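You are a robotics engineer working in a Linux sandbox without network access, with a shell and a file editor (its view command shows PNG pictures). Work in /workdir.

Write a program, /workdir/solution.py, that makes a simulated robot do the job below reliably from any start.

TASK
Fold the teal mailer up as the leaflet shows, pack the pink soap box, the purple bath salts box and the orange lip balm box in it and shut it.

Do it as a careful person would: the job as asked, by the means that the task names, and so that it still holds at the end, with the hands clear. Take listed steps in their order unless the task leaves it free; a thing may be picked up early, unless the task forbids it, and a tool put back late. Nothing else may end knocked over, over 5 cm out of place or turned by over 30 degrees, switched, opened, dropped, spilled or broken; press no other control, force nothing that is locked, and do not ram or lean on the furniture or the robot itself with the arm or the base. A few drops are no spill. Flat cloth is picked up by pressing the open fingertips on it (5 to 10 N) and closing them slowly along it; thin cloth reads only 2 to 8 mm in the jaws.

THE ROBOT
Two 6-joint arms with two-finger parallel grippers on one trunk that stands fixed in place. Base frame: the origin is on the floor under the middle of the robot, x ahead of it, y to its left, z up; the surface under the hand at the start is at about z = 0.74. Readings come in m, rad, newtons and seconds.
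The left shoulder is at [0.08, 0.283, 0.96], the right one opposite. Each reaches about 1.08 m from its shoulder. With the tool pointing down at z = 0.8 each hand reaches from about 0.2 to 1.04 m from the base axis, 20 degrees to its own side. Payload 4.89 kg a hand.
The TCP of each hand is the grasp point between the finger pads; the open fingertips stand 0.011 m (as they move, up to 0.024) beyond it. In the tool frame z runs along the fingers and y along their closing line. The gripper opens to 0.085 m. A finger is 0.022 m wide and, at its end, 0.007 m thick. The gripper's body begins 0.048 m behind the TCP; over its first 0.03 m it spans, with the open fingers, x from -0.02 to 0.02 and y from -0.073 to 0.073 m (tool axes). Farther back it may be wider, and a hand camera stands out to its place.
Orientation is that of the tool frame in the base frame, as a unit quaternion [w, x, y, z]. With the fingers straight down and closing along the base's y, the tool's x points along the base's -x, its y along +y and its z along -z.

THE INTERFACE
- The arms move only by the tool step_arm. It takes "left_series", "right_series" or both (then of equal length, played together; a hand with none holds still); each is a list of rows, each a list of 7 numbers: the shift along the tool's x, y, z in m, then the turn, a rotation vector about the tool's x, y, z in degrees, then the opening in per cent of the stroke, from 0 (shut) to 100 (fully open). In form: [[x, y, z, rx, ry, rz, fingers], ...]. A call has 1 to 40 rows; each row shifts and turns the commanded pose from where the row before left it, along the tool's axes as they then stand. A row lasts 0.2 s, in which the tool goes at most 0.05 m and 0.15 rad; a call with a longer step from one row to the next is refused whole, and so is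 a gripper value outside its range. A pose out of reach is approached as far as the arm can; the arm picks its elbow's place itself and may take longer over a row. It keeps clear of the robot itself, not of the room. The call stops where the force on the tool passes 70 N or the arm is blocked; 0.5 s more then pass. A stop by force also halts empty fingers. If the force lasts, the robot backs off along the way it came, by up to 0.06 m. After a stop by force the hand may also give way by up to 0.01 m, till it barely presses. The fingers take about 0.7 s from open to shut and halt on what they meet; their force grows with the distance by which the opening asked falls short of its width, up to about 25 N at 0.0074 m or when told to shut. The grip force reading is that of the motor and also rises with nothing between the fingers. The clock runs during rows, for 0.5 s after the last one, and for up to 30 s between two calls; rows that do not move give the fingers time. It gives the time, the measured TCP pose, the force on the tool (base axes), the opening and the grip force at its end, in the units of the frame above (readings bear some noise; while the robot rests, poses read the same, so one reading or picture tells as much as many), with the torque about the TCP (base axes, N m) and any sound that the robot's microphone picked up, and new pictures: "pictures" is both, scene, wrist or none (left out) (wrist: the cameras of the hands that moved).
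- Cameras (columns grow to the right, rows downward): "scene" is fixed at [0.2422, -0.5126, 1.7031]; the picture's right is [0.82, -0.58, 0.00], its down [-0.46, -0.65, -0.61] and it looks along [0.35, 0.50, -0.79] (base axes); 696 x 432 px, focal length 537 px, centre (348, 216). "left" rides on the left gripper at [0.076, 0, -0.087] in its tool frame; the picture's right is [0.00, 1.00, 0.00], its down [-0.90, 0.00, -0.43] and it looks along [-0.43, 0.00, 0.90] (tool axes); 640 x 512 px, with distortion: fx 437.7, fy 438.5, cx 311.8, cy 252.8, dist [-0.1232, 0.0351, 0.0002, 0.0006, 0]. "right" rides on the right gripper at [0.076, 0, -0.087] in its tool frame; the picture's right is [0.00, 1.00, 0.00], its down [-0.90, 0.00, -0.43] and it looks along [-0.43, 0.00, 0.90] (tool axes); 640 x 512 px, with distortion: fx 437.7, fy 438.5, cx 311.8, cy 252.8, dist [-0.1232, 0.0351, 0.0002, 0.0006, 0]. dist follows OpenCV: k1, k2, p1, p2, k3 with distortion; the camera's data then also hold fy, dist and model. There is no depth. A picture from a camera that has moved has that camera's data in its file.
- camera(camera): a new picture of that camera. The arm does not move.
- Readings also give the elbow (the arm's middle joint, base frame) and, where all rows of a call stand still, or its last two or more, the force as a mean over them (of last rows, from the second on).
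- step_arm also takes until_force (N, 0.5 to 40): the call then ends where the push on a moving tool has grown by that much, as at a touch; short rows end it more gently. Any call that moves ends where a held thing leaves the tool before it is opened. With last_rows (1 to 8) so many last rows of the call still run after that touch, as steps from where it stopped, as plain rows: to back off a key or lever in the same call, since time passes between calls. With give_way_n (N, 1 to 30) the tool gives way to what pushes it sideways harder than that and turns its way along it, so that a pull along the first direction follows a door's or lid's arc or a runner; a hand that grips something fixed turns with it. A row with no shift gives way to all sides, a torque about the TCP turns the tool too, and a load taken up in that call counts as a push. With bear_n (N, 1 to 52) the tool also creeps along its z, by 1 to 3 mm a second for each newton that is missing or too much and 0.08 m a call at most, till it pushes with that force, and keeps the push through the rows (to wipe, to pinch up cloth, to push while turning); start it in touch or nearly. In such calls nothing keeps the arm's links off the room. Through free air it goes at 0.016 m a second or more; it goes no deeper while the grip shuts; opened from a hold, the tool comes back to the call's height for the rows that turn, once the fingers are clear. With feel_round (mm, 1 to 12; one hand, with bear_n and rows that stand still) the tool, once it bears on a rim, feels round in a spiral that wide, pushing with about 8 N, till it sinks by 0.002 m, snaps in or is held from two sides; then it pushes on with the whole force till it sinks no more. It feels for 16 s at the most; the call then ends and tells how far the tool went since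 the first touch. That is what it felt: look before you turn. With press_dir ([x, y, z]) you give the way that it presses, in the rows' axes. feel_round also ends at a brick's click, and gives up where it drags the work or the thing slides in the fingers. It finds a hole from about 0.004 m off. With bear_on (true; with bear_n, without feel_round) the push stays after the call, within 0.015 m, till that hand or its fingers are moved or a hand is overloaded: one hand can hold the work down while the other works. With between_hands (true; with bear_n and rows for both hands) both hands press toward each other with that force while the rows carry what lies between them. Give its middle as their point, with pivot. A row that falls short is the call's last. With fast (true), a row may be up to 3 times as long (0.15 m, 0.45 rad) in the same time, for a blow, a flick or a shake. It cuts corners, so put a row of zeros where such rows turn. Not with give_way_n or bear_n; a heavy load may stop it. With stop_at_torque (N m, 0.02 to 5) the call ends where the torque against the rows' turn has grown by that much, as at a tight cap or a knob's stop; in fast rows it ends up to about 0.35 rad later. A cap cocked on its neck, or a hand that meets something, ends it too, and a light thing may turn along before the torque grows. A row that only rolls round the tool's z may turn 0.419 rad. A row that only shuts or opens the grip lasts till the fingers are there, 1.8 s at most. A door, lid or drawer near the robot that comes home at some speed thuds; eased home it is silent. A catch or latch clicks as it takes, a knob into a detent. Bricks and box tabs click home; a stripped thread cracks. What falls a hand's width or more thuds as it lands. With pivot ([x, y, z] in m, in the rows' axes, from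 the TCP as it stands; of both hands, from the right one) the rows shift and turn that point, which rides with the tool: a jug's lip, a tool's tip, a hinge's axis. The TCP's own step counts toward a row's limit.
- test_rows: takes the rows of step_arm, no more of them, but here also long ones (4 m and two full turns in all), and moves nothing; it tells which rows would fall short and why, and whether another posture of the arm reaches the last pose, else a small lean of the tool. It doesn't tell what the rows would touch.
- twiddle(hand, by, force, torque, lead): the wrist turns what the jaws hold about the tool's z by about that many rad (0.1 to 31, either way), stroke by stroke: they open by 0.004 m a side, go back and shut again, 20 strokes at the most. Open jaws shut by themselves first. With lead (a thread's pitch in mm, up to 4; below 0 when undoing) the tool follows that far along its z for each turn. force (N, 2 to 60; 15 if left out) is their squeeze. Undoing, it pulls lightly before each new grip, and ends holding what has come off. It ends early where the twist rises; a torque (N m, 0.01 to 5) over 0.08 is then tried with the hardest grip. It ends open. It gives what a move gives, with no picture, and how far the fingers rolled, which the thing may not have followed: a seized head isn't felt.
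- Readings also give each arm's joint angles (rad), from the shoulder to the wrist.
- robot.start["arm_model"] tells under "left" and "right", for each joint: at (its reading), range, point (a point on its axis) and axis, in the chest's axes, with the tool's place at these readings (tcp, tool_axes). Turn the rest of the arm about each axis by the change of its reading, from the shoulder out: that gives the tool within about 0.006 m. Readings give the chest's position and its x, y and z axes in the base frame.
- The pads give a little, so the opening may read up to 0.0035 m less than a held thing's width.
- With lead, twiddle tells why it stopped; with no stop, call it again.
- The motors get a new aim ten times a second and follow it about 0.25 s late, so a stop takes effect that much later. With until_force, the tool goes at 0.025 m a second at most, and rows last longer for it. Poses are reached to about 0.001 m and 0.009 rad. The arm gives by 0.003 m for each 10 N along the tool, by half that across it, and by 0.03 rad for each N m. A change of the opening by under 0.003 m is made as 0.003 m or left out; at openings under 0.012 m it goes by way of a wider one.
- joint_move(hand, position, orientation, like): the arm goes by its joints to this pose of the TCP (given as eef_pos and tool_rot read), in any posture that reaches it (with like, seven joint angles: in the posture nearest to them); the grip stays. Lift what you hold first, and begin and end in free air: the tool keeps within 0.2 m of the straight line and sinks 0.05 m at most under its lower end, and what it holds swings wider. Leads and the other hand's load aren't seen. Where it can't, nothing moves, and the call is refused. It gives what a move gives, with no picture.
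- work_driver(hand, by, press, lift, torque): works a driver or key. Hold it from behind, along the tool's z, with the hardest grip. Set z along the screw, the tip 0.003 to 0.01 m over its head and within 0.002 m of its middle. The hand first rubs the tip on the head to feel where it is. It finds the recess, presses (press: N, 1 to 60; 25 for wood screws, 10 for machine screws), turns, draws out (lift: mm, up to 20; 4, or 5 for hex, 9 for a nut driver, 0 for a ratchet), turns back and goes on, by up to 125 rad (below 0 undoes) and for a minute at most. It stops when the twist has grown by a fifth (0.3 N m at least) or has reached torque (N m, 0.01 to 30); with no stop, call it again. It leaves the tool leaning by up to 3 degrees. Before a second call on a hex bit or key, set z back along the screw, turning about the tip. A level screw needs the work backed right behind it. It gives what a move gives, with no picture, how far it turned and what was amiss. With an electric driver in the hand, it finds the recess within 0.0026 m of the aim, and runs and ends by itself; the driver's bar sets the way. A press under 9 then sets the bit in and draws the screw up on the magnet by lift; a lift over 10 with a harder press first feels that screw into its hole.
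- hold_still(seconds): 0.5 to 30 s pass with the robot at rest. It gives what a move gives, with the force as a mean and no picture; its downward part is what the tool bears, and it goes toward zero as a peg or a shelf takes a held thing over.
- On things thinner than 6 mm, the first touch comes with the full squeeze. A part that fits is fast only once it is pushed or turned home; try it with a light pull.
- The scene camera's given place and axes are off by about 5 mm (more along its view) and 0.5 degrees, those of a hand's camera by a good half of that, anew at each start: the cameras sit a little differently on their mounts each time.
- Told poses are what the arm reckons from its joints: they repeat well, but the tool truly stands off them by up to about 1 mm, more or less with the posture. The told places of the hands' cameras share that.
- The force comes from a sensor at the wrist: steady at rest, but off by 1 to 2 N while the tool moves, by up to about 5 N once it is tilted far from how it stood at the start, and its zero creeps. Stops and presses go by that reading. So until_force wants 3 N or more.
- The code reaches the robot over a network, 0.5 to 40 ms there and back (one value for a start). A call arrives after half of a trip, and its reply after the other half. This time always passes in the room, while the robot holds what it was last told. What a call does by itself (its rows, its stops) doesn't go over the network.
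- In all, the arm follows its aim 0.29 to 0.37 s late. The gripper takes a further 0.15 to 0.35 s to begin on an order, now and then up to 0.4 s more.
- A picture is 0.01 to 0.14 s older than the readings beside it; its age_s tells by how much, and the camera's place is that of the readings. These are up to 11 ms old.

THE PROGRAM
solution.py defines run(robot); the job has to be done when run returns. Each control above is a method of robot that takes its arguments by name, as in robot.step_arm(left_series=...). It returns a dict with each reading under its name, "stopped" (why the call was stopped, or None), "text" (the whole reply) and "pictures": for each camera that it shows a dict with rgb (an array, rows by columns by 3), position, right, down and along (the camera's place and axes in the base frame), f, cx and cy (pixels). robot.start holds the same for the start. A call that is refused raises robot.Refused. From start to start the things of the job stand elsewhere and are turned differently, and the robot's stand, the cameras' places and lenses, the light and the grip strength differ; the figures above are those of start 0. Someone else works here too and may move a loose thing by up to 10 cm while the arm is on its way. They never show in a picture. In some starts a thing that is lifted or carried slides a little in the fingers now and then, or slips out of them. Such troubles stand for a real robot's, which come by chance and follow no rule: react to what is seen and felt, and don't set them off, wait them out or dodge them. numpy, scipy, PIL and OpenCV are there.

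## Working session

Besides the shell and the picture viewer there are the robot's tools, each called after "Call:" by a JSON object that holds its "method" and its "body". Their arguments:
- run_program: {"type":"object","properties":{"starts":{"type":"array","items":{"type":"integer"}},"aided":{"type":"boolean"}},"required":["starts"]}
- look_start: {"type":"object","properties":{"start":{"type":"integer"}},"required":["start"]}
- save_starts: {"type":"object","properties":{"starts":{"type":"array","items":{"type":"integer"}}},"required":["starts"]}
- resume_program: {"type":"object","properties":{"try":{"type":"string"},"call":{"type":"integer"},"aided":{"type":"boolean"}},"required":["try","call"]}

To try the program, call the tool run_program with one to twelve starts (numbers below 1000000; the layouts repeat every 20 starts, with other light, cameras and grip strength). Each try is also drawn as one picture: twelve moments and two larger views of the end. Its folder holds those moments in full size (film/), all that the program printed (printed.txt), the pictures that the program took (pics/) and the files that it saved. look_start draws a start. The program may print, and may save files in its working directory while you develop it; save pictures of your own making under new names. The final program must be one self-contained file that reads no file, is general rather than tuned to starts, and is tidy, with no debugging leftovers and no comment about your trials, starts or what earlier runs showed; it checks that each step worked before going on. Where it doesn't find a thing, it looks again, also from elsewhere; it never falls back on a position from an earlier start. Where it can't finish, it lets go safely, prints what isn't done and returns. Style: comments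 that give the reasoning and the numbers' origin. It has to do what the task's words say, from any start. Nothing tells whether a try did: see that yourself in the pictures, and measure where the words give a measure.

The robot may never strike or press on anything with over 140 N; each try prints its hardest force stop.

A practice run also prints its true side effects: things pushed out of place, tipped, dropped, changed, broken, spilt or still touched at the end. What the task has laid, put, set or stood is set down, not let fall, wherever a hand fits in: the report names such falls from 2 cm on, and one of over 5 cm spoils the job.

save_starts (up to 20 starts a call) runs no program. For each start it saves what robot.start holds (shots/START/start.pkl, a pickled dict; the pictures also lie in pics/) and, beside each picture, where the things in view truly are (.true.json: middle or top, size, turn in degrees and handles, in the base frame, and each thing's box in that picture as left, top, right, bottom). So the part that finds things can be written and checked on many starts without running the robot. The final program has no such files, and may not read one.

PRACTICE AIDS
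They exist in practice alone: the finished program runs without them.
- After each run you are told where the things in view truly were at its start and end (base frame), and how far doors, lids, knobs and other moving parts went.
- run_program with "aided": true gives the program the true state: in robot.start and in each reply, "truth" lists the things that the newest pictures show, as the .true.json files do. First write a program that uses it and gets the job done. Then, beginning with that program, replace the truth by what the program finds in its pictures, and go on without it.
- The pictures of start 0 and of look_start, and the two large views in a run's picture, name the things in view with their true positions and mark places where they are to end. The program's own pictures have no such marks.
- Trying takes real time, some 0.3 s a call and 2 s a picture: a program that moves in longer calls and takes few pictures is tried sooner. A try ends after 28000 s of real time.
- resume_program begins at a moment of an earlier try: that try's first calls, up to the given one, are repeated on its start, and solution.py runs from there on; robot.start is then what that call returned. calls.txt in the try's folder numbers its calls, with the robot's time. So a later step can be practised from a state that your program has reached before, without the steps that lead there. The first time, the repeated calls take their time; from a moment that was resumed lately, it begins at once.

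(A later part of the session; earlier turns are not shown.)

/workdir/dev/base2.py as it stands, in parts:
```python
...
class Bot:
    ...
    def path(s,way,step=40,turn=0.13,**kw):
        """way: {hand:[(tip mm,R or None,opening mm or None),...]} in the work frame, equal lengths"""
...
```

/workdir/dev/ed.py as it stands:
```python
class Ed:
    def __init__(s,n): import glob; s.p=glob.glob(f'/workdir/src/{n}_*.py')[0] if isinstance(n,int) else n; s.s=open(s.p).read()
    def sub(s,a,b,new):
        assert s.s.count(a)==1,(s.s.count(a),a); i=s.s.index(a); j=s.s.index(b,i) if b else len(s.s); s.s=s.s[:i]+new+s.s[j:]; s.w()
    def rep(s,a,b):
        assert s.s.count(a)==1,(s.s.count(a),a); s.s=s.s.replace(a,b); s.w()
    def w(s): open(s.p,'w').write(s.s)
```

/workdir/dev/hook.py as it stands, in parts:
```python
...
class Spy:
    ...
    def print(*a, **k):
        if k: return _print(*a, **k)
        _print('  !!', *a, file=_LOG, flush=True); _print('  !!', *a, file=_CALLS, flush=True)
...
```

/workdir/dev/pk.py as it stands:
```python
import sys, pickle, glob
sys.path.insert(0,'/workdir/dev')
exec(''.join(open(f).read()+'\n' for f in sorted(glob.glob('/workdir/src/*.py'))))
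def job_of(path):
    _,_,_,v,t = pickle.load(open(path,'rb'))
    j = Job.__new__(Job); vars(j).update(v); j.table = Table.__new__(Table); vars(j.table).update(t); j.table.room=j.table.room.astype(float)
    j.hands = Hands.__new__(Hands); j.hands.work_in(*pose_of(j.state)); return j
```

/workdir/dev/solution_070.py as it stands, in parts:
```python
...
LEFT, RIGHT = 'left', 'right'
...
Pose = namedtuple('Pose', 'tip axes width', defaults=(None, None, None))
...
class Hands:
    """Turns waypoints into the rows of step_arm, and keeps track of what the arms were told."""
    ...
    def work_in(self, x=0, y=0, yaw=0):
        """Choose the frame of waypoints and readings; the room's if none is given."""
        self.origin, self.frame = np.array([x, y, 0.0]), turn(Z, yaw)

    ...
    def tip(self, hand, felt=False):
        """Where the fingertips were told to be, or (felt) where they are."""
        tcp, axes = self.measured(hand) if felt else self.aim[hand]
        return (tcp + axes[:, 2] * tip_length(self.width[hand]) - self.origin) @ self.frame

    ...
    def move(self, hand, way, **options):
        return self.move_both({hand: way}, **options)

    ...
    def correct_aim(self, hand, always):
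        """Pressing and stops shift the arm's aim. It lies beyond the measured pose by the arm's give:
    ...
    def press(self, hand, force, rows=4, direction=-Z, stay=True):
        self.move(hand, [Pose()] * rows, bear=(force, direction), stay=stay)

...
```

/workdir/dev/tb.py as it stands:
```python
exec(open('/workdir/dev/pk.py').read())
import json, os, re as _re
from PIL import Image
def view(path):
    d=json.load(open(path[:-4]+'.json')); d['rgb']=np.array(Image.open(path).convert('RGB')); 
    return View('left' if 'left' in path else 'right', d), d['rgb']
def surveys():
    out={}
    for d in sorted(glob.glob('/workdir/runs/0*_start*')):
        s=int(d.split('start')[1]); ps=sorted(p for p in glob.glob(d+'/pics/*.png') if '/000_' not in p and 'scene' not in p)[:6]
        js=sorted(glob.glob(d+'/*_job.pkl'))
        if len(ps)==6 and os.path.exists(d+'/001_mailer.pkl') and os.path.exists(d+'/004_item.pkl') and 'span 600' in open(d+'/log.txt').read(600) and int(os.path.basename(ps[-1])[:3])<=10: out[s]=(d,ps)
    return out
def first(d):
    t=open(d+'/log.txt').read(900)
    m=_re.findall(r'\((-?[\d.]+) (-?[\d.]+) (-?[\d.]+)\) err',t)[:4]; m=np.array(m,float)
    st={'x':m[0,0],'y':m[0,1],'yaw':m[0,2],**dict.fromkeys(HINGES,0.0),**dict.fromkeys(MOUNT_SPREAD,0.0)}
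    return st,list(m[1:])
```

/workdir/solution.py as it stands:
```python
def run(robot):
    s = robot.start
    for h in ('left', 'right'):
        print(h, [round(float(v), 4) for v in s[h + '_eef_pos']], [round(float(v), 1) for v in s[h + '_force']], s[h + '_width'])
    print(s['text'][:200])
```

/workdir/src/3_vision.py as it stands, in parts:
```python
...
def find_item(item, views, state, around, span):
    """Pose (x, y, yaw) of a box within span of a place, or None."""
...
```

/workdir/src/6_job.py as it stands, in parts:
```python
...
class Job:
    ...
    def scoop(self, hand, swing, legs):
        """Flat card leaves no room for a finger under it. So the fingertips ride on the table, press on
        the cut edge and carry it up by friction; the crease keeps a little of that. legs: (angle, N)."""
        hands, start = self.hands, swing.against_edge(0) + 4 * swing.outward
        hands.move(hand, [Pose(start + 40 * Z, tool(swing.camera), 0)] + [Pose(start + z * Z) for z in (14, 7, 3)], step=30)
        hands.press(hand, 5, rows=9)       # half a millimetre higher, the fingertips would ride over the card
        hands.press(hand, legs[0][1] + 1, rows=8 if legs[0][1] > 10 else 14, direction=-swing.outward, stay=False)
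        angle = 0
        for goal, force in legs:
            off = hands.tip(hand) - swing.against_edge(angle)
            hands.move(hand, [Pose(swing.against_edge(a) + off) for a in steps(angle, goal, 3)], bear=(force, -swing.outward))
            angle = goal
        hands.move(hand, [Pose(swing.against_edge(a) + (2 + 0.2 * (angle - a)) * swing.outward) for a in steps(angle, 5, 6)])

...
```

```bash
cd /workdir; cp dev/solution_070.py solution.py; cat dev/mk; grep -h "scoop" runs/069_start3[3-9]/moves.txt | cut -c1-150 | sed -n 1,24p
```

```text
#!/usr/bin/env python3
"""mk [final] | [override] [stop=TEXT] [resume=RUN:LOOK] [extra=FILE]"""
import sys,glob,base64,zlib,pickle
A=dict((a.split('=',1)+[True])[:2] for a in sys.argv[1:])
s='\n\n'.join(open(f).read().rstrip('\n')+'\n' for f in sorted(glob.glob('/workdir/src/*.py')))
if 'final' not in A:
    R=''
    if 'resume' in A:
        run,k=A['resume'].split(':'); d=glob.glob(f'/workdir/runs/{run}*')[0]; b=open(f'{d}/{int(k):03d}_job.pkl','rb').read(); R=base64.b64encode(zlib.compress(b)).decode(); print('resume',d.split('/')[-1],'call',pickle.loads(b)[2])
    s+=f"\nOVERRIDE={'override' in A}\nSTOP_AT={A.get('stop','')!r}\nRESUME={R!r}\n"+open('/workdir/dev/hook.py').read()
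    if 'extra' in A: s+=open(A['extra']).read()
open('/workdir/solution.py','w').write(s)
[76] 131s scoop: L(-21.7 -131.2 3.1) F(-0.8 -1.0 -0.2) R(-0.3 20.9 6.4) F(2.3 -0.2 36.0) | M(1 -0 0) 
[77] 134s scoop: L(-21.0 -131.7 -0.2) F(-1.0 -0.9 5.6) R(-0.3 20.9 6.4) F(2.4 0.2 35.6) | M(1 -0 0) 
[78] 136s scoop: L(-21.6 -126.3 -0.2) F(-2.1 -11.5 8.9) R(-0.3 20.9 6.4) F(1.8 0.7 35.3) | M(1 -0 0) 
[79] 139s scoop: L(-21.5 -112.2 38.1) F(-0.1 -0.5 -0.3) R(-0.4 20.9 6.4) F(2.1 0.2 35.9) | M(1 -0 -0) F=9 
[80] 141s scoop: L(-22.1 -134.6 5.4) F(-0.3 -0.5 -0.7) R(-0.4 20.9 6.4) F(2.2 0.3 36.0) | M(1 -0 -0) 
[98] 191s scoop: L(-0.3 299.5 2.7) F(-0.6 -0.3 -0.6) R(-0.2 161.6 5.2) F(2.6 -4.2 35.3) | M(1 -0 0) 
[99] 194s scoop: L(-0.2 299.8 -0.3) F(-1.5 -1.0 4.5) R(-0.2 161.6 5.2) F(2.7 -4.0 34.8) | M(1 -0 0) 
[100] 196s scoop: L(-0.4 295.2 -0.4) F(1.3 12.0 4.0) R(-0.1 161.6 5.2) F(2.6 -4.3 35.0) | M(1 -0 0) 
[101] 199s scoop: L(-0.4 281.8 37.2) F(0.9 6.8 0.7) R(-0.1 161.6 5.2) F(2.5 -4.1 35.2) | M(1 -0 0) flap=40 
[102] 201s scoop: L(0.5 303.5 4.6) F(-0.7 -0.5 0.7) R(-0.1 161.6 5.2) F(2.7 -4.1 35.2) | M(1 -0 0) flap=14 
[197] 424s scoop: L(-36.8 -2.7 4.9) F(0.8 -5.1 33.9) w26.0 R(237.8 1.1 4.1) F(-0.2 0.4 0.2) | M(1 0 -0) 
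[198] 427s scoop: L(-36.8 -2.7 4.9) F(1.0 -4.9 33.3) w26.0 R(237.6 0.9 -0.6) F(0.5 -0.5 5.6) | M(1 0 -0) 
[199] 430s scoop: L(-36.9 -2.5 4.8) F(0.5 -4.5 33.4) w26.0 R(233.8 1.0 -0.6) F(7.7 0.2 5.9) | M(1 0 -0) 
[200] 432s scoop: L(-36.9 -2.5 4.8) F(0.3 -5.1 33.6) w26.0 R(231.8 0.9 15.2) F(6.4 0.2 0.8) | M(1 0 -0) Rt=7 Ri=7 
[201] 434s scoop: L(-37.0 -2.5 4.8) F(0.6 -4.7 33.4) w26.0 R(220.8 1.0 39.0) F(6.1 1.0 2.7) | M(1 0 -0) Rt=18 Ri=19 
[202] 436s scoop: L(-37.0 -2.5 4.8) F(0.9 -4.5 32.9) w26.0 R(241.3 -0.2 6.2) F(-0.3 0.6 0.3) | M(1 0 -0) Rt=4 Ri=4 
[252] 575s scoop: L(-237.7 0.4 3.2) F(-0.3 -1.0 -0.2) R(28.9 -0.1 5.2) F(0.7 -2.4 35.2) | M(1 0 -0) 
[253] 577s scoop: L(-237.4 0.3 -0.6) F(-1.1 -1.3 5.0) R(28.9 -0.1 5.2) F(0.6 -2.1 35.1) | M(1 0 -0) 
[254] 581s scoop: L(-233.5 0.4 -0.5) F(-8.6 -0.2 4.7) R(28.9 -0.1 5.2) F(1.1 -2.0 35.1) | M(1 0 -0) 
[255] 582s scoop: L(-231.6 0.6 15.5) F(-7.1 1.4 0.0) R(28.9 -0.1 5.2) F(0.8 -2.1 35.7) | M(1 0 -0) Lt=6 Li=6 
[256] 585s scoop: L(-220.7 0.6 39.4) F(-5.3 -0.2 0.1) R(28.9 -0.1 5.2) F(1.1 -1.8 35.3) | M(1 0 -0) Lt=21 Li=16 
[257] 587s scoop: L(-240.9 -0.4 6.0) F(-0.5 -0.6 -0.5) R(28.9 0.0 5.2) F(0.7 -2.1 35.5) | M(1 0 -0) Lt=5 Li=1 
[64] 123s scoop: L(-0.2 20.7 6.4) F(-1.9 0.4 33.1) R(22.7 -131.8 3.3) F(-0.1 -0.3 0.2) | M(0 1 0) 
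[65] 126s scoop: L(-0.3 20.6 6.3) F(-0.4 0.5 35.0) R(22.8 -132.1 -0.4) F(1.9 -2.6 5.8) | M(0 1 0) 
```

```bash
cd /workdir; cp dev/solution_070.py solution.py; cat >> solution.py <<'EOF'


def run(robot):
    hands = Hands(robot); hands.work_in(452, 108, -89); hands.width[LEFT] = 0
    hands.correct_aim(LEFT, True)
    def show(tag):
        print(tag, hands.tip(LEFT, felt=True).round(1), hands.force(LEFT).round(1), (hands.reading['stopped'] or '')[:20])
    start = hands.tip(LEFT, felt=True) * (1, 1, 0)
    for k, (dv, stages) in enumerate([(0, [(13, 8)])] + [(dv, st) for dv in (0, -1, 1, -2, 2, 0.5) for st in ([(13, 8)], [(6, 6), (13, 6)])]):
        try:
            if k:
                hands.move(LEFT, [Pose(start + dv * V + z * Z) for z in (4, 14, 7, 3)], step=30)
                hands.press(LEFT, 5, rows=9)
            for i, (force, rows) in enumerate(stages):
                hands.press(LEFT, force, rows=rows, direction=V, stay=False)
                if i + 1 < len(stages): show('   ')
        except Blocked:
            pass
        show(f'{dv} {stages}')
EOF
```

```text
(no output)
```

Call:
{"method": "resume_program", "body": {"try": "070_start112", "call": 65}}

```text
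start 112: the program ran to its end; ended at 208 s after 43 calls; force stops 2, the hardest at 70 N; side effects: gift is still touched; picture: runs/072_start112/film.png
truly, at the start (base frame, m): teal mailer middle [0.585, 0.232, 0.741], turned -50.0 degrees; pink soap box middle [0.465, 0.511, 0.75], turned 115.0 degrees; teal mailer inside top [0.589, 0.235, 0.743], turned -50.0 degrees; purple bath salts box middle [0.585, -0.05, 0.749], turned -5.0 degrees; orange lip balm box middle [0.755, -0.08, 0.749], turned 17.0 degrees; teal mailer left inner wall middle [0.46, 0.384, 0.741], turned to 0.0 degrees (shut 90.0, open 0.0); teal mailer left wall top middle [0.482, 0.357, 0.741], turned to 0.0 degrees (shut 90.0, open 0.0); teal mailer right front ear middle [0.591, 0.088, 0.741], turned to -0.0 degrees (shut 90.0, open 0.0); teal mailer left outer wall middle [0.505, 0.329, 0.741], turned to -0.0 degrees (shut 90.0, open 0.0); teal mailer left back ear middle [0.58, 0.377, 0.741], turned to 0.0 degrees (shut 90.0, open 0.0); teal mailer right inner wall middle [0.711, 0.081, 0.741], turned to 0.0 degrees (shut 90.0, open 0.0); teal mailer right wall top middle [0.689, 0.108, 0.741], turned to 0.0 degrees (shut 90.0, open 0.0); teal mailer left front ear middle [0.445, 0.265, 0.741], turned to -0.0 degrees (shut 90.0, open 0.0); teal mailer left lid wing middle [0.654, 0.427, 0.741], turned to 0.0 degrees (shut 90.0, open 0.0); teal mailer right outer wall middle [0.666, 0.135, 0.741], turned to -0.0 degrees (shut 90.0, open 0.0); teal mailer front wall middle [0.517, 0.176, 0.741], turned to 0.0 degrees (shut 90.0, open 0.0)
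truly, at the end (base frame, m): teal mailer middle [0.464, 0.107, 0.741], turned -90.0 degrees; teal mailer inside top [0.468, 0.108, 0.743], turned -90.0 degrees; purple bath salts box middle [0.623, -0.14, 0.749], turned -5.0 degrees; orange lip balm box middle [0.755, -0.08, 0.749], turned 17.0 degrees; teal mailer front wall middle [0.376, 0.107, 0.741], turned to 0.0 degrees (shut 90.0, open 0.0); teal mailer back wall middle [0.554, 0.108, 0.741], turned to -0.0 degrees (shut 90.0, open 0.0); teal mailer left front ear middle [0.376, 0.222, 0.742], turned to 0.0 degrees (shut 90.0, open 0.0); teal mailer left outer wall middle [0.464, 0.233, 0.742], turned to 0.0 degrees (shut 90.0, open 0.0); teal mailer right outer wall middle [0.465, -0.019, 0.742], turned to 0.0 degrees (shut 90.0, open 0.0); teal mailer right back ear middle [0.553, -0.007, 0.742], turned to 0.1 degrees (shut 90.0, open 0.0); teal mailer right front ear middle [0.377, -0.008, 0.742], turned to 0.0 degrees (shut 90.0, open 0.0); teal mailer right wall top middle [0.465, -0.054, 0.742], turned to -0.0 degrees (shut 90.0, open 0.0); teal mailer lid middle [0.641, 0.109, 0.741], turned to 0.0 degrees (shut 90.0, open 0.0); teal mailer left lid wing middle [0.64, 0.215, 0.742], turned to 0.1 degrees (shut 90.0, open 0.0); teal mailer left inner wall middle [0.463, 0.305, 0.742], turned to -0.0 degrees (shut 90.0, open 0.0); teal mailer right lid wing middle [0.642, 0.002, 0.742], turned to 0.0 degrees (shut 90.0, open 0.0)
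truly, parts that move: teal mailer left inner wall turns from 90 (shut) to 0 (open) degrees: 0 at the start, 0 to 0 on the way, -0 at the end; teal mailer left wall top turns from 90 (shut) to 0 (open) degrees: 0 at the start, 0 to 0 on the way, 0 at the end; teal mailer right front ear turns from 90 (shut) to 0 (open) degrees: -0 at the start, -0 to -0 on the way, 0 at the end; teal mailer left outer wall turns from 90 (shut) to 0 (open) degrees: -0 at the start, -0 to 0.1 on the way, 0 at the end; teal mailer left back ear turns from 90 (shut) to 0 (open) degrees: 0 at the start, 0 to 0 on the way, 0 at the end; teal mailer right inner wall turns from 90 (shut) to 0 (open) degrees: 0 at the start, 0 to 0 on the way, 0 at the end; teal mailer right wall top turns from 90 (shut) to 0 (open) degrees: 0 at the start, 0 to 0 on the way, -0 at the end; teal mailer left front ear turns from 90 (shut) to 0 (open) degrees: -0 at the start, -0 to -0 on the way, 0 at the end
0 [(13, 8)] [ -21.2 -127.7   -0.2] [ 0.5  0.2 -0.1] stopped in row 3 (le
0 [(13, 8)] [ -21.4 -128.1   -0.3] [-1.1 -1.4  2.7] stopped in row 4 (le
    [ -21.4 -129.2   -0.3] [-2.4 -3.7  7.6] 
0 [(6, 6), (13, 6)] [ -21.4 -121.9   -0.6] [-0.4 -5.5  8.5] 
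-1 [(13, 8)] [ -21.7 -119.4   -0.4] [-0.6 -5.2  8. ] 
    [ -21.6 -127.    -0.5] [ 0.4 -1.6  3.6] 
-1 [(6, 6), (13, 6)] [ -21.7 -117.7   -0.5] [ 1.  -2.4  3.6] 
1 [(13, 8)] [ -20.9 -119.1   -0.4] [-0.9 -4.8  8.3] 
    [ -21.8 -127.6   -0.5] [ 0.  -4.4  7.8] 
1 [(6, 6), (13, 6)] [ -21.7 -120.8   -0.5] [-1.  -4.5  8.2] 
-2 [(13, 8)] [ -21.9 -122.6   -0.5] [-1.4 -4.6  7.9] 
    [ -21.8 -129.7   -0.5] [ 0.  -4.3  7.5] 
-2 [(6, 6), (13, 6)] [ -21.4 -122.3   -0.5] [ 1.3 -3.5  5.8] 
2 [(13, 8)] [ -21.5 -118.3   -0.6] [-0.7 -4.7  8.1] 
    [ -22.  -126.8   -0.4] [ 0.  -3.3  7.6] 
2 [(6, 6), (13, 6)] [ -21.6 -119.4   -0.3] [-0.7 -4.3  7.4] 
0.5 [(13, 8)] [ -21.7 -115.5   -0.5] [-0.6 -2.8  3.8] 
    [ -21.7 -128.9   -0.4] [-0.3 -3.8  7.7] 
0.5 [(6, 6), (13, 6)] [ -21.5 -120.8   -0.4] [-0.7 -3.1  7.8]
```

```bash
cd /workdir; cp dev/solution_070.py solution.py; cat >> solution.py <<'EOF'


def run(robot):
    hands = Hands(robot); hands.work_in(452, 108, -89); hands.width[LEFT] = 0
    hands.correct_aim(LEFT, True)
    edge = -126.5
    for u in (-28, -29, -27, -28, -30, -26, -28, -29, -21.3, -22, -20.5, -21.3, -23, -21):
        stopped = False
        try:
            here = hands.tip(LEFT, felt=True)
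            hands.move(LEFT, [Pose(here - 3 * V + 2 * Z)] + [Pose(np.array([u, edge - 5, z])) for z in (14, 7, 3)], step=30)
            hands.press(LEFT, 5, rows=9)
            hands.press(LEFT, 13, rows=8, direction=V, stay=False)
        except Blocked:
            stopped = True
        print(u, hands.tip(LEFT, felt=True).round(1), hands.force(LEFT).round(1), 'STOP' * stopped)
        for _ in range(3):
            if hands.force(LEFT)[1] > -9:
                try: hands.press(LEFT, 11, rows=8, direction=V, stay=False)
                except Blocked: print('  stop again')
        edge = hands.tip(LEFT, felt=True)[1]
EOF
```

```text
(no output)
```

Call:
{"method": "resume_program", "body": {"try": "070_start112", "call": 65}}

```text
start 112: the program ran to its end; ended at 251 s after 60 calls; force stops 1, the hardest at 70 N; side effects: gift is still touched; picture: runs/073_start112/film.png
truly, at the start (base frame, m): teal mailer middle [0.585, 0.232, 0.741], turned -50.0 degrees; pink soap box middle [0.465, 0.511, 0.75], turned 115.0 degrees; teal mailer inside top [0.589, 0.235, 0.743], turned -50.0 degrees; purple bath salts box middle [0.585, -0.05, 0.749], turned -5.0 degrees; orange lip balm box middle [0.755, -0.08, 0.749], turned 17.0 degrees; teal mailer left inner wall middle [0.46, 0.384, 0.741], turned to 0.0 degrees (shut 90.0, open 0.0); teal mailer left wall top middle [0.482, 0.357, 0.741], turned to 0.0 degrees (shut 90.0, open 0.0); teal mailer right front ear middle [0.591, 0.088, 0.741], turned to -0.0 degrees (shut 90.0, open 0.0); teal mailer left outer wall middle [0.505, 0.329, 0.741], turned to -0.0 degrees (shut 90.0, open 0.0); teal mailer left back ear middle [0.58, 0.377, 0.741], turned to 0.0 degrees (shut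 90.0, open 0.0); teal mailer right inner wall middle [0.711, 0.081, 0.741], turned to 0.0 degrees (shut 90.0, open 0.0); teal mailer right wall top middle [0.689, 0.108, 0.741], turned to 0.0 degrees (shut 90.0, open 0.0); teal mailer left front ear middle [0.445, 0.265, 0.741], turned to -0.0 degrees (shut 90.0, open 0.0); teal mailer left lid wing middle [0.654, 0.427, 0.741], turned to 0.0 degrees (shut 90.0, open 0.0); teal mailer right outer wall middle [0.666, 0.135, 0.741], turned to -0.0 degrees (shut 90.0, open 0.0); teal mailer front wall middle [0.517, 0.176, 0.741], turned to 0.0 degrees (shut 90.0, open 0.0)
truly, at the end (base frame, m): teal mailer middle [0.541, 0.078, 0.742], turned -112.0 degrees; pink soap box middle [0.465, 0.511, 0.75], turned 115.0 degrees; teal mailer inside top [0.545, 0.076, 0.743], turned -112.0 degrees; purple bath salts box middle [0.623, -0.14, 0.749], turned -5.0 degrees; orange lip balm box middle [0.752, -0.107, 0.749], turned -10.0 degrees; teal mailer front wall middle [0.459, 0.11, 0.742], turned to 0.0 degrees (shut 90.0, open 0.0); teal mailer left front ear middle [0.502, 0.217, 0.742], turned to 0.0 degrees (shut 90.0, open 0.0); teal mailer right front ear middle [0.417, 0.003, 0.742], turned to 0.0 degrees (shut 90.0, open 0.0); teal mailer left outer wall middle [0.587, 0.195, 0.742], turned to 0.0 degrees (shut 90.0, open 0.0); teal mailer right outer wall middle [0.495, -0.04, 0.742], turned to 0.0 degrees (shut 90.0, open 0.0); teal mailer back wall middle [0.624, 0.045, 0.742], turned to -0.0 degrees (shut 90.0, open 0.0); teal mailer right wall top middle [0.481, -0.073, 0.742], turned to -0.0 degrees (shut 90.0, open 0.0); teal mailer right back ear middle [0.58, -0.062, 0.742], turned to 0.1 degrees (shut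 90.0, open 0.0); teal mailer left inner wall middle [0.614, 0.261, 0.742], turned to 0.0 degrees (shut 90.0, open 0.0); teal mailer right inner wall middle [0.468, -0.106, 0.742], turned to 0.0 degrees (shut 90.0, open 0.0); teal mailer lid middle [0.705, 0.013, 0.741], turned to 0.0 degrees (shut 90.0, open 0.0)
truly, parts that move: teal mailer left inner wall turns from 90 (shut) to 0 (open) degrees: 0 at the start, 0 to 0 on the way, 0 at the end; teal mailer left wall top turns from 90 (shut) to 0 (open) degrees: 0 at the start, 0 to 0 on the way, 0 at the end; teal mailer right front ear turns from 90 (shut) to 0 (open) degrees: -0 at the start, -0 to -0 on the way, 0 at the end; teal mailer left outer wall turns from 90 (shut) to 0 (open) degrees: -0 at the start, -0 to 0.1 on the way, 0 at the end; teal mailer left back ear turns from 90 (shut) to 0 (open) degrees: 0 at the start, 0 to 0 on the way, 0 at the end; teal mailer right inner wall turns from 90 (shut) to 0 (open) degrees: 0 at the start, 0 to 0 on the way, 0 at the end; teal mailer right wall top turns from 90 (shut) to 0 (open) degrees: 0 at the start, 0 to 0 on the way, -0 at the end; teal mailer left front ear turns from 90 (shut) to 0 (open) degrees: -0 at the start, -0 to -0 on the way, 0 at the end
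-28 [ -28.2 -126.5   -0.4] [ -1.5 -11.8   5.9] 
-29 [ -29.3 -126.8   -0.5] [  1.5 -11.9   9.2] 
-27 [ -26.5 -126.5   -0.4] [  1.2 -11.2   5.4] 
-28 [ -28.1 -126.5   -0.6] [  0.9 -11.6   8.9] 
-30 [ -29.9 -127.3   -0.4] [ 0.1 -2.6  4. ] STOP
-26 [ -25.2 -101.    -0.6] [-0.1 -8.1  8.3] 
-28 [-27.9 -87.6  -0.5] [-0.8 -8.6  9.1] 
-29 [-29.6 -71.9  -0.3] [-1.1 -5.4  3.4] 
-21.3 [-21.6 -52.8  -0.4] [-1.5 -7.3  7.6] 
-22 [-21.6 -37.8  -0.7] [-0.7 -7.9  8. ] 
-20.5 [-20.4 -26.7  -0.3] [ -0.  -11.8   7.8] 
-21.3 [-21.4 -26.   -0.4] [ -0.2 -11.6   7.8] 
-23 [-23.2 -25.5  -0.4] [ -0.1 -10.5   7.8] 
-21 [-21.  -26.4  -0.4] [ -0.7 -10.7   7.5]
```

```bash
cd /workdir; cp dev/solution_070.py solution.py; cat >> solution.py <<'EOF'


def run(robot):
    hands = Hands(robot); hands.work_in(452, 108, -89); hands.width[LEFT] = 0
    hands.correct_aim(LEFT, True)
    edge, out, rng = -126.5, {k: [] for k in 'ABC'}, np.random.default_rng(1)
    for n in range(48):
        kind, u, stopped = 'ABC'[n % 3], rng.uniform(-30, -21), ''
        try:
            here = hands.tip(LEFT, felt=True)
            hands.move(LEFT, [Pose(here - 3 * V + 2 * Z)] + [Pose(np.array([u, edge - 5 + rng.uniform(-1, 1), z])) for z in (7, 3)], step=30)
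            hands.press(LEFT, 5, rows=9)
            if kind == 'B':
                hands.press(LEFT, 8, rows=14, direction=V, stay=False)
            if kind == 'C':
                hands.move(LEFT, [Pose(hands.tip(LEFT) + 6 * V)], step=1.5)
            hands.press(LEFT, 13, rows=8, direction=V, stay=False)
            tip, force = hands.tip(LEFT, felt=True), hands.force(LEFT)
            out[kind].append(f'{tip[1]:.0f}/{force[1]:.0f}')
            if force[1] < -9: edge = tip[1]
        except Blocked as why:
            out[kind].append('STOP' + str(why)[14:16])
            hands.press(RIGHT, 35)
    for k, v in out.items(): print(k, *v)
EOF
```

```text
(no output)
```

Call:
{"method": "resume_program", "body": {"try": "070_start112", "call": 65}}

```text
start 112: the program ran to its end; ended at 493 s after 177 calls; force stops 1, the hardest at 70 N; side effects: gift is still touched; gift front is still touched; picture: runs/074_start112/film.png
truly, at the start (base frame, m): teal mailer middle [0.585, 0.232, 0.741], turned -50.0 degrees; pink soap box middle [0.465, 0.511, 0.75], turned 115.0 degrees; teal mailer inside top [0.589, 0.235, 0.743], turned -50.0 degrees; purple bath salts box middle [0.585, -0.05, 0.749], turned -5.0 degrees; orange lip balm box middle [0.755, -0.08, 0.749], turned 17.0 degrees; teal mailer left inner wall middle [0.46, 0.384, 0.741], turned to 0.0 degrees (shut 90.0, open 0.0); teal mailer left wall top middle [0.482, 0.357, 0.741], turned to 0.0 degrees (shut 90.0, open 0.0); teal mailer right front ear middle [0.591, 0.088, 0.741], turned to -0.0 degrees (shut 90.0, open 0.0); teal mailer left outer wall middle [0.505, 0.329, 0.741], turned to -0.0 degrees (shut 90.0, open 0.0); teal mailer left back ear middle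 [0.58, 0.377, 0.741], turned to 0.0 degrees (shut 90.0, open 0.0); teal mailer right inner wall middle [0.711, 0.081, 0.741], turned to 0.0 degrees (shut 90.0, open 0.0); teal mailer right wall top middle [0.689, 0.108, 0.741], turned to 0.0 degrees (shut 90.0, open 0.0); teal mailer left front ear middle [0.445, 0.265, 0.741], turned to -0.0 degrees (shut 90.0, open 0.0); teal mailer left lid wing middle [0.654, 0.427, 0.741], turned to 0.0 degrees (shut 90.0, open 0.0); teal mailer right outer wall middle [0.666, 0.135, 0.741], turned to -0.0 degrees (shut 90.0, open 0.0); teal mailer front wall middle [0.517, 0.176, 0.741], turned to 0.0 degrees (shut 90.0, open 0.0)
truly, at the end (base frame, m): teal mailer middle [0.456, 0.109, 0.741], turned -90.0 degrees; teal mailer inside top [0.46, 0.11, 0.743], turned -90.0 degrees; purple bath salts box middle [0.623, -0.14, 0.749], turned -5.0 degrees; orange lip balm box middle [0.755, -0.08, 0.749], turned 17.0 degrees; teal mailer front wall middle [0.367, 0.109, 0.742], turned to 0.9 degrees (shut 90.0, open 0.0); teal mailer back wall middle [0.545, 0.11, 0.741], turned to 0.0 degrees (shut 90.0, open 0.0); teal mailer left front ear middle [0.367, 0.224, 0.742], turned to 0.0 degrees (shut 90.0, open 0.0); teal mailer right outer wall middle [0.457, -0.017, 0.742], turned to 0.0 degrees (shut 90.0, open 0.0); teal mailer left outer wall middle [0.455, 0.235, 0.742], turned to 0.0 degrees (shut 90.0, open 0.0); teal mailer right back ear middle [0.545, -0.005, 0.742], turned to 0.0 degrees (shut 90.0, open 0.0); teal mailer right front ear middle [0.369, -0.006, 0.742], turned to 0.0 degrees (shut 90.0, open 0.0); teal mailer lid middle [0.632, 0.111, 0.741], turned to -0.0 degrees (shut 90.0, open 0.0); teal mailer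 right wall top middle [0.457, -0.052, 0.742], turned to -0.0 degrees (shut 90.0, open 0.0); teal mailer right lid wing middle [0.633, 0.005, 0.742], turned to 0.0 degrees (shut 90.0, open 0.0); teal mailer left lid wing middle [0.632, 0.217, 0.742], turned to 0.0 degrees (shut 90.0, open 0.0); teal mailer right inner wall middle [0.458, -0.088, 0.742], turned to 0.0 degrees (shut 90.0, open 0.0)
truly, parts that move: teal mailer left inner wall turns from 90 (shut) to 0 (open) degrees: 0 at the start, 0 to 0 on the way, -0 at the end; teal mailer left wall top turns from 90 (shut) to 0 (open) degrees: 0 at the start, 0 to 0 on the way, 0 at the end; teal mailer right front ear turns from 90 (shut) to 0 (open) degrees: -0 at the start, -0 to -0 on the way, 0 at the end; teal mailer left outer wall turns from 90 (shut) to 0 (open) degrees: -0 at the start, -0 to 0.1 on the way, 0 at the end; teal mailer left back ear turns from 90 (shut) to 0 (open) degrees: 0 at the start, 0 to 0 on the way, 0 at the end; teal mailer right inner wall turns from 90 (shut) to 0 (open) degrees: 0 at the start, 0 to 0 on the way, 0 at the end; teal mailer right wall top turns from 90 (shut) to 0 (open) degrees: 0 at the start, 0 to 0 on the way, -0 at the end; teal mailer left front ear turns from 90 (shut) to 0 (open) degrees: -0 at the start, -0 to -0 on the way, 0 at the end
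A -126/-13 -127/-14 -127/-12 -127/-12 -127/-12 -126/-11 -127/-12 -127/-12 -126/-12 -126/-12 -127/-15 -126/-11 STOP 3 -124/-12 -124/-12 -123/-14
B -127/-13 -127/-12 -127/-11 -127/-12 -127/-12 -127/-12 -126/-12 -126/-12 -127/-12 -126/-13 -126/-14 -126/-14 -125/-12 -124/-12 -123/-12 -123/-11
C -126/-13 -127/-12 -126/-13 -126/-13 -127/-12 -127/-14 -126/-12 -127/-14 -126/-12 -126/-13 -127/-12 -126/-12 -125/-13 -124/-12 -124/-11 -123/-12
```

```bash
cd /workdir; python3 - <<'EOF'
exec(open('dev/ed.py').read())
e=Ed(6)
e.rep("""        hands.press(hand, legs[0][1] + 1, rows=8 if legs[0][1] > 10 else 14, direction=-swing.outward, stay=False)
""","""        hands.press(hand, 9, rows=14, direction=-swing.outward, stay=False)     # meet the stiff edge gently
        if legs[0][1] > 9:
            hands.press(hand, legs[0][1] + 1, rows=8, direction=-swing.outward, stay=False)
""")
EOF
dev/mk final
cat > /tmp/t.py <<'EOF'
exec(open('/workdir/dev/tb.py').read())
st={'x':600,'y':150,'yaw':0,**dict.fromkeys(HINGES,0.0),**dict.fromkeys(MOUNT_SPREAD,0.0)}
for s,name,lo,hi,around in ((107,'purple bath salts box',11,60,(574,-62)),(107,'orange lip balm box',11,60,(615,-217)),(109,'pink soap box',340,440,(850,440))):
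    ps=sorted(glob.glob(f'/workdir/runs/070_start{s}/pics/*t.png')); ns=[int(os.path.basename(p)[:3]) for p in ps]
    for p,n in zip(ps,ns):
        if lo<=n<=hi and n-1 not in ns and n+1 not in ns:
            g=find_item(ITEMS[name],[view(p)[0]],st,around,160); print(s,name[:6],n,None if g is None else g.round())
EOF
python3 /tmp/t.py
```

```text
107 purple 14 [570. -61.  64.]
107 purple 28 [503. -57.  69.]
107 purple 31 [503. -57.  69.]
107 orange 14 [ 610. -215.  143.]
107 orange 28 [ 610. -215.  143.]
107 orange 31 [ 609. -215.  143.]
109 pink s 350 [869. 462. 159.]
109 pink s 354 [869. 462. 159.]
109 pink s 368 [833. 420. 114.]
109 pink s 379 [786. 449. 114.]
109 pink s 382 [786. 449. 114.]
109 pink s 385 [786. 449. 114.]
109 pink s 400 [779. 419. 114.]
```

Call:
{"method": "run_program", "body": {"starts": [123,124,126,130,133,136,137,139,132,142,151,154], "aided": false}}

```text
start 123: the program ran to its end; ended at 922 s after 393 calls; force stops 0; side effects: none; picture: runs/075_start123/film.png
truly, at the start (base frame, m): teal mailer middle [0.34, 0.201, 0.741], turned -105.0 degrees; pink soap box middle [0.621, 0.366, 0.75], turned 83.0 degrees; teal mailer inside top [0.344, 0.2, 0.743], turned -105.0 degrees; purple bath salts box middle [0.471, -0.051, 0.749], turned -75.0 degrees; orange lip balm box middle [0.519, -0.158, 0.749], turned 89.0 degrees; teal mailer right lid wing middle [0.483, 0.053, 0.741], turned to 0.0 degrees (shut 90.0, open 0.0); teal mailer tuck flap middle [0.591, 0.134, 0.741], turned to -0.0 degrees (shut 90.0, open 0.0); teal mailer lid middle [0.51, 0.156, 0.741], turned to -0.0 degrees (shut 90.0, open 0.0); teal mailer left inner wall middle [0.391, 0.392, 0.741], turned to 0.0 degrees (shut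 90.0, open 0.0); teal mailer left wall top middle [0.382, 0.358, 0.741], turned to 0.0 degrees (shut 90.0, open 0.0); teal mailer left outer wall middle [0.373, 0.323, 0.741], turned to -0.0 degrees (shut 90.0, open 0.0); teal mailer left back ear middle [0.454, 0.29, 0.741], turned to 0.0 degrees (shut 90.0, open 0.0); teal mailer right back ear middle [0.395, 0.067, 0.741], turned to 0.0 degrees (shut 90.0, open 0.0); mailer leaflet middle [0.738, -0.313, 0.873], turned -81.0 degrees; teal mailer left front ear middle [0.285, 0.335, 0.741], turned to -0.0 degrees (shut 90.0, open 0.0); teal mailer left lid wing middle [0.538, 0.258, 0.741], turned to 0.0 degrees (shut 90.0, open 0.0)
truly, at the end (base frame, m): teal mailer middle [0.455, 0.031, 0.741], turned -87.0 degrees; teal mailer left wall top middle [0.45, 0.121, 0.806], turned to 93.1 degrees (shut 90.0, open 0.0); teal mailer right wall top middle [0.459, -0.059, 0.806], turned to 93.7 degrees (shut 90.0, open 0.0); teal mailer lid middle [0.455, 0.031, 0.807], turned to 88.1 degrees (shut 90.0, open 0.0); teal mailer left lid wing middle [0.45, 0.113, 0.783], turned to 89.0 degrees (shut 90.0, open 0.0); teal mailer right lid wing middle [0.459, -0.052, 0.783], turned to 89.0 degrees (shut 90.0, open 0.0); teal mailer right front ear middle [0.427, -0.061, 0.773], turned to 89.5 degrees (shut 90.0, open 0.0); teal mailer tuck flap middle [0.401, 0.028, 0.779], turned to 91.5 degrees (shut 90.0, open 0.0); teal mailer left inner wall middle [0.45, 0.117, 0.774], turned to 86.3 degrees (shut 90.0, open 0.0); teal mailer left outer wall middle [0.45, 0.124, 0.774], turned to 89.6 degrees (shut 90.0, open 0.0); teal mailer right inner wall middle [0.459, -0.055, 0.774], turned to 85.7 degrees (shut 90.0,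 open 0.0); teal mailer right outer wall middle [0.459, -0.063, 0.774], turned to 89.6 degrees (shut 90.0, open 0.0); teal mailer front wall middle [0.398, 0.028, 0.774], turned to 89.3 degrees (shut 90.0, open 0.0); teal mailer back wall middle [0.51, 0.034, 0.774], turned to 91.1 degrees (shut 90.0, open 0.0)
truly, parts that move: teal mailer right lid wing turns from 90 (shut) to 0 (open) degrees: 0 at the start, 0 to 158.5 on the way, 89 at the end; teal mailer tuck flap turns from 90 (shut) to 0 (open) degrees: -0 at the start, -0 to 124.8 on the way, 91.5 at the end; teal mailer lid turns from 90 (shut) to 0 (open) degrees: -0 at the start, -0 to 88.1 on the way, 88.1 at the end; teal mailer left inner wall turns from 90 (shut) to 0 (open) degrees: 0 at the start, 0 to 107.1 on the way, 86.3 at the end; teal mailer left wall top turns from 90 (shut) to 0 (open) degrees: 0 at the start, 0 to 98.7 on the way, 93.1 at the end; teal mailer left outer wall turns from 90 (shut) to 0 (open) degrees: -0 at the start, -0 to 90.4 on the way, 89.6 at the end; teal mailer left back ear turns from 90 (shut) to 0 (open) degrees: 0 at the start, -1.3 to 136.6 on the way, 89.5 at the end; teal mailer right back ear turns from 90 (shut) to 0 (open) degrees: 0 at the start, -5.9 to 143 on the way, 89.5 at the end
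The mailer is folded, packed and shut.

start 124: the program ran to its end; ended at 966 s after 426 calls; force stops 0; side effects: none; picture: runs/075_start124/film.png
truly, at the start (base frame, m): teal mailer middle [0.497, 0.249, 0.741], turned 132.0 degrees; pink soap box middle [0.653, 0.419, 0.75], turned -169.0 degrees; teal mailer inside top [0.494, 0.247, 0.743], turned 132.0 degrees; purple bath salts box middle [0.654, 0.025, 0.749], turned -32.0 degrees; orange lip balm box middle [0.664, -0.162, 0.749], turned -3.0 degrees; teal mailer right front ear middle [0.485, 0.394, 0.741], turned to -0.0 degrees (shut 90.0, open 0.0); teal mailer right outer wall middle [0.413, 0.343, 0.741], turned to -0.0 degrees (shut 90.0, open 0.0); teal mailer right wall top middle [0.389, 0.37, 0.741], turned to 0.0 degrees (shut 90.0, open 0.0); teal mailer right inner wall middle [0.365, 0.396, 0.741], turned to 0.0 degrees (shut 90.0, open 0.0); teal mailer front wall middle [0.563, 0.309, 0.741], turned to 0.0 degrees (shut 90.0, open 0.0); teal mailer right back ear middle [0.355, 0.277, 0.741], turned to 0.0 degrees (shut 90.0, open 0.0); teal mailer left lid wing middle [0.436, 0.053, 0.741], turned to 0.0 degrees (shut 90.0, open 0.0); teal mailer left back ear middle [0.508, 0.105, 0.741], turned to 0.0 degrees (shut 90.0, open 0.0); teal mailer left inner wall middle [0.628, 0.103, 0.741], turned to 0.0 degrees (shut 90.0, open 0.0); teal mailer left wall top middle [0.605, 0.129, 0.741], turned to 0.0 degrees (shut 90.0, open 0.0); teal mailer back wall middle [0.43, 0.19, 0.741], turned to -0.0 degrees (shut 90.0, open 0.0)
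truly, at the end (base frame, m): teal mailer middle [0.486, 0.081, 0.741], turned -92.0 degrees; teal mailer right wall top middle [0.482, -0.009, 0.806], turned to 93.8 degrees (shut 90.0, open 0.0); teal mailer left wall top middle [0.49, 0.171, 0.806], turned to 93.5 degrees (shut 90.0, open 0.0); teal mailer lid middle [0.487, 0.081, 0.807], turned to 88.4 degrees (shut 90.0, open 0.0); teal mailer right lid wing middle [0.483, -0.001, 0.783], turned to 88.6 degrees (shut 90.0, open 0.0); teal mailer left lid wing middle [0.49, 0.164, 0.783], turned to 89.0 degrees (shut 90.0, open 0.0); teal mailer left front ear middle [0.458, 0.173, 0.773], turned to 89.5 degrees (shut 90.0, open 0.0); teal mailer right inner wall middle [0.482, -0.005, 0.774], turned to 86.0 degrees (shut 90.0, open 0.0); teal mailer right outer wall middle [0.482, -0.012, 0.774], turned to 89.6 degrees (shut 90.0, open 0.0); teal mailer tuck flap middle [0.432, 0.083, 0.779], turned to 91.2 degrees (shut 90.0, open 0.0); teal mailer left inner wall middle [0.49, 0.167, 0.774], turned to 85.8 degrees (shut 90.0, open 0.0); teal mailer left outer wall middle [0.49, 0.175, 0.774], turned to 89.6 degrees (shut 90.0, open 0.0); teal mailer front wall middle [0.429, 0.084, 0.774], turned to 89.3 degrees (shut 90.0, open 0.0); teal mailer back wall middle [0.542, 0.079, 0.774], turned to 91.0 degrees (shut 90.0, open 0.0)
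truly, parts that move: teal mailer right front ear turns from 90 (shut) to 0 (open) degrees: -0 at the start, -7.1 to 144.1 on the way, 89.5 at the end; teal mailer right outer wall turns from 90 (shut) to 0 (open) degrees: -0 at the start, -0.2 to 96 on the way, 89.6 at the end; teal mailer right wall top turns from 90 (shut) to 0 (open) degrees: 0 at the start, -0.4 to 94.6 on the way, 93.8 at the end; teal mailer right inner wall turns from 90 (shut) to 0 (open) degrees: 0 at the start, 0 to 122.7 on the way, 86 at the end; teal mailer front wall turns from 90 (shut) to 0 (open) degrees: 0 at the start, 0 to 138.4 on the way, 89.3 at the end; teal mailer right back ear turns from 90 (shut) to 0 (open) degrees: 0 at the start, -6.4 to 140.3 on the way, 89.5 at the end; teal mailer left lid wing turns from 90 (shut) to 0 (open) degrees: 0 at the start, -1.5 to 156 on the way, 89 at the end; teal mailer left back ear turns from 90 (shut) to 0 (open) degrees: 0 at the start, -1.2 to 140.4 on the way, 89.5 at the end
pack the orange lip balm box: the box is not between the fingers
The mailer is folded, packed and shut.

start 126: the program ran to its end; ended at 933 s after 401 calls; force stops 0; side effects: none; picture: runs/075_start126/film.png
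truly, at the start (base frame, m): teal mailer middle [0.742, 0.197, 0.741], turned -100.0 degrees; pink soap box middle [0.94, 0.46, 0.75], turned -129.0 degrees; teal mailer inside top [0.746, 0.197, 0.743], turned -100.0 degrees; purple bath salts box middle [0.854, -0.009, 0.749], turned -127.0 degrees; orange lip balm box middle [0.828, -0.174, 0.749], turned -39.0 degrees; teal mailer front wall middle [0.655, 0.213, 0.741], turned to 0.0 degrees (shut 90.0, open 0.0); teal mailer left front ear middle [0.676, 0.326, 0.741], turned to -0.0 degrees (shut 90.0, open 0.0); teal mailer right front ear middle [0.635, 0.1, 0.741], turned to -0.0 degrees (shut 90.0, open 0.0); small folded green t-shirt middle [0.703, -0.353, 0.771], turned -89.0 degrees; teal mailer right inner wall middle [0.707, 0.003, 0.741], turned to 0.0 degrees (shut 90.0, open 0.0); teal mailer left outer wall middle [0.764, 0.321, 0.741], turned to -0.0 degrees (shut 90.0, open 0.0); small folded blue t-shirt middle [0.701, -0.35, 0.75], turned -91.0 degrees; teal mailer left wall top middle [0.77, 0.357, 0.741], turned to 0.0 degrees (shut 90.0, open 0.0); teal mailer right wall top middle [0.714, 0.038, 0.741], turned to 0.0 degrees (shut 90.0, open 0.0); teal mailer left inner wall middle [0.777, 0.392, 0.741], turned to 0.0 degrees (shut 90.0, open 0.0); teal mailer right outer wall middle [0.72, 0.073, 0.741], turned to -0.0 degrees (shut 90.0, open 0.0)
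truly, at the end (base frame, m): teal mailer middle [0.597, 0.08, 0.741], turned -84.0 degrees; teal mailer left wall top middle [0.588, 0.17, 0.806], turned to 93.4 degrees (shut 90.0, open 0.0); teal mailer right wall top middle [0.606, -0.009, 0.806], turned to 93.4 degrees (shut 90.0, open 0.0); teal mailer lid middle [0.597, 0.08, 0.806], turned to 89.4 degrees (shut 90.0, open 0.0); teal mailer left lid wing middle [0.589, 0.162, 0.782], turned to 89.0 degrees (shut 90.0, open 0.0); teal mailer right lid wing middle [0.605, -0.002, 0.782], turned to 89.0 degrees (shut 90.0, open 0.0); teal mailer left inner wall middle [0.588, 0.166, 0.774], turned to 86.0 degrees (shut 90.0, open 0.0); teal mailer left outer wall middle [0.587, 0.173, 0.774], turned to 89.6 degrees (shut 90.0, open 0.0); teal mailer right front ear middle [0.574, -0.012, 0.773], turned to 89.5 degrees (shut 90.0, open 0.0); teal mailer tuck flap middle [0.543, 0.075, 0.777], turned to 90.2 degrees (shut 90.0, open 0.0); teal mailer right inner wall middle [0.605, -0.006, 0.774], turned to 85.9 degrees (shut 90.0, open 0.0); teal mailer right outer wall middle [0.606, -0.013, 0.774], turned to 89.6 degrees (shut 90.0, open 0.0); teal mailer front wall middle [0.54, 0.075, 0.774], turned to 89.4 degrees (shut 90.0, open 0.0); teal mailer back wall middle [0.652, 0.086, 0.774], turned to 90.9 degrees (shut 90.0, open 0.0)
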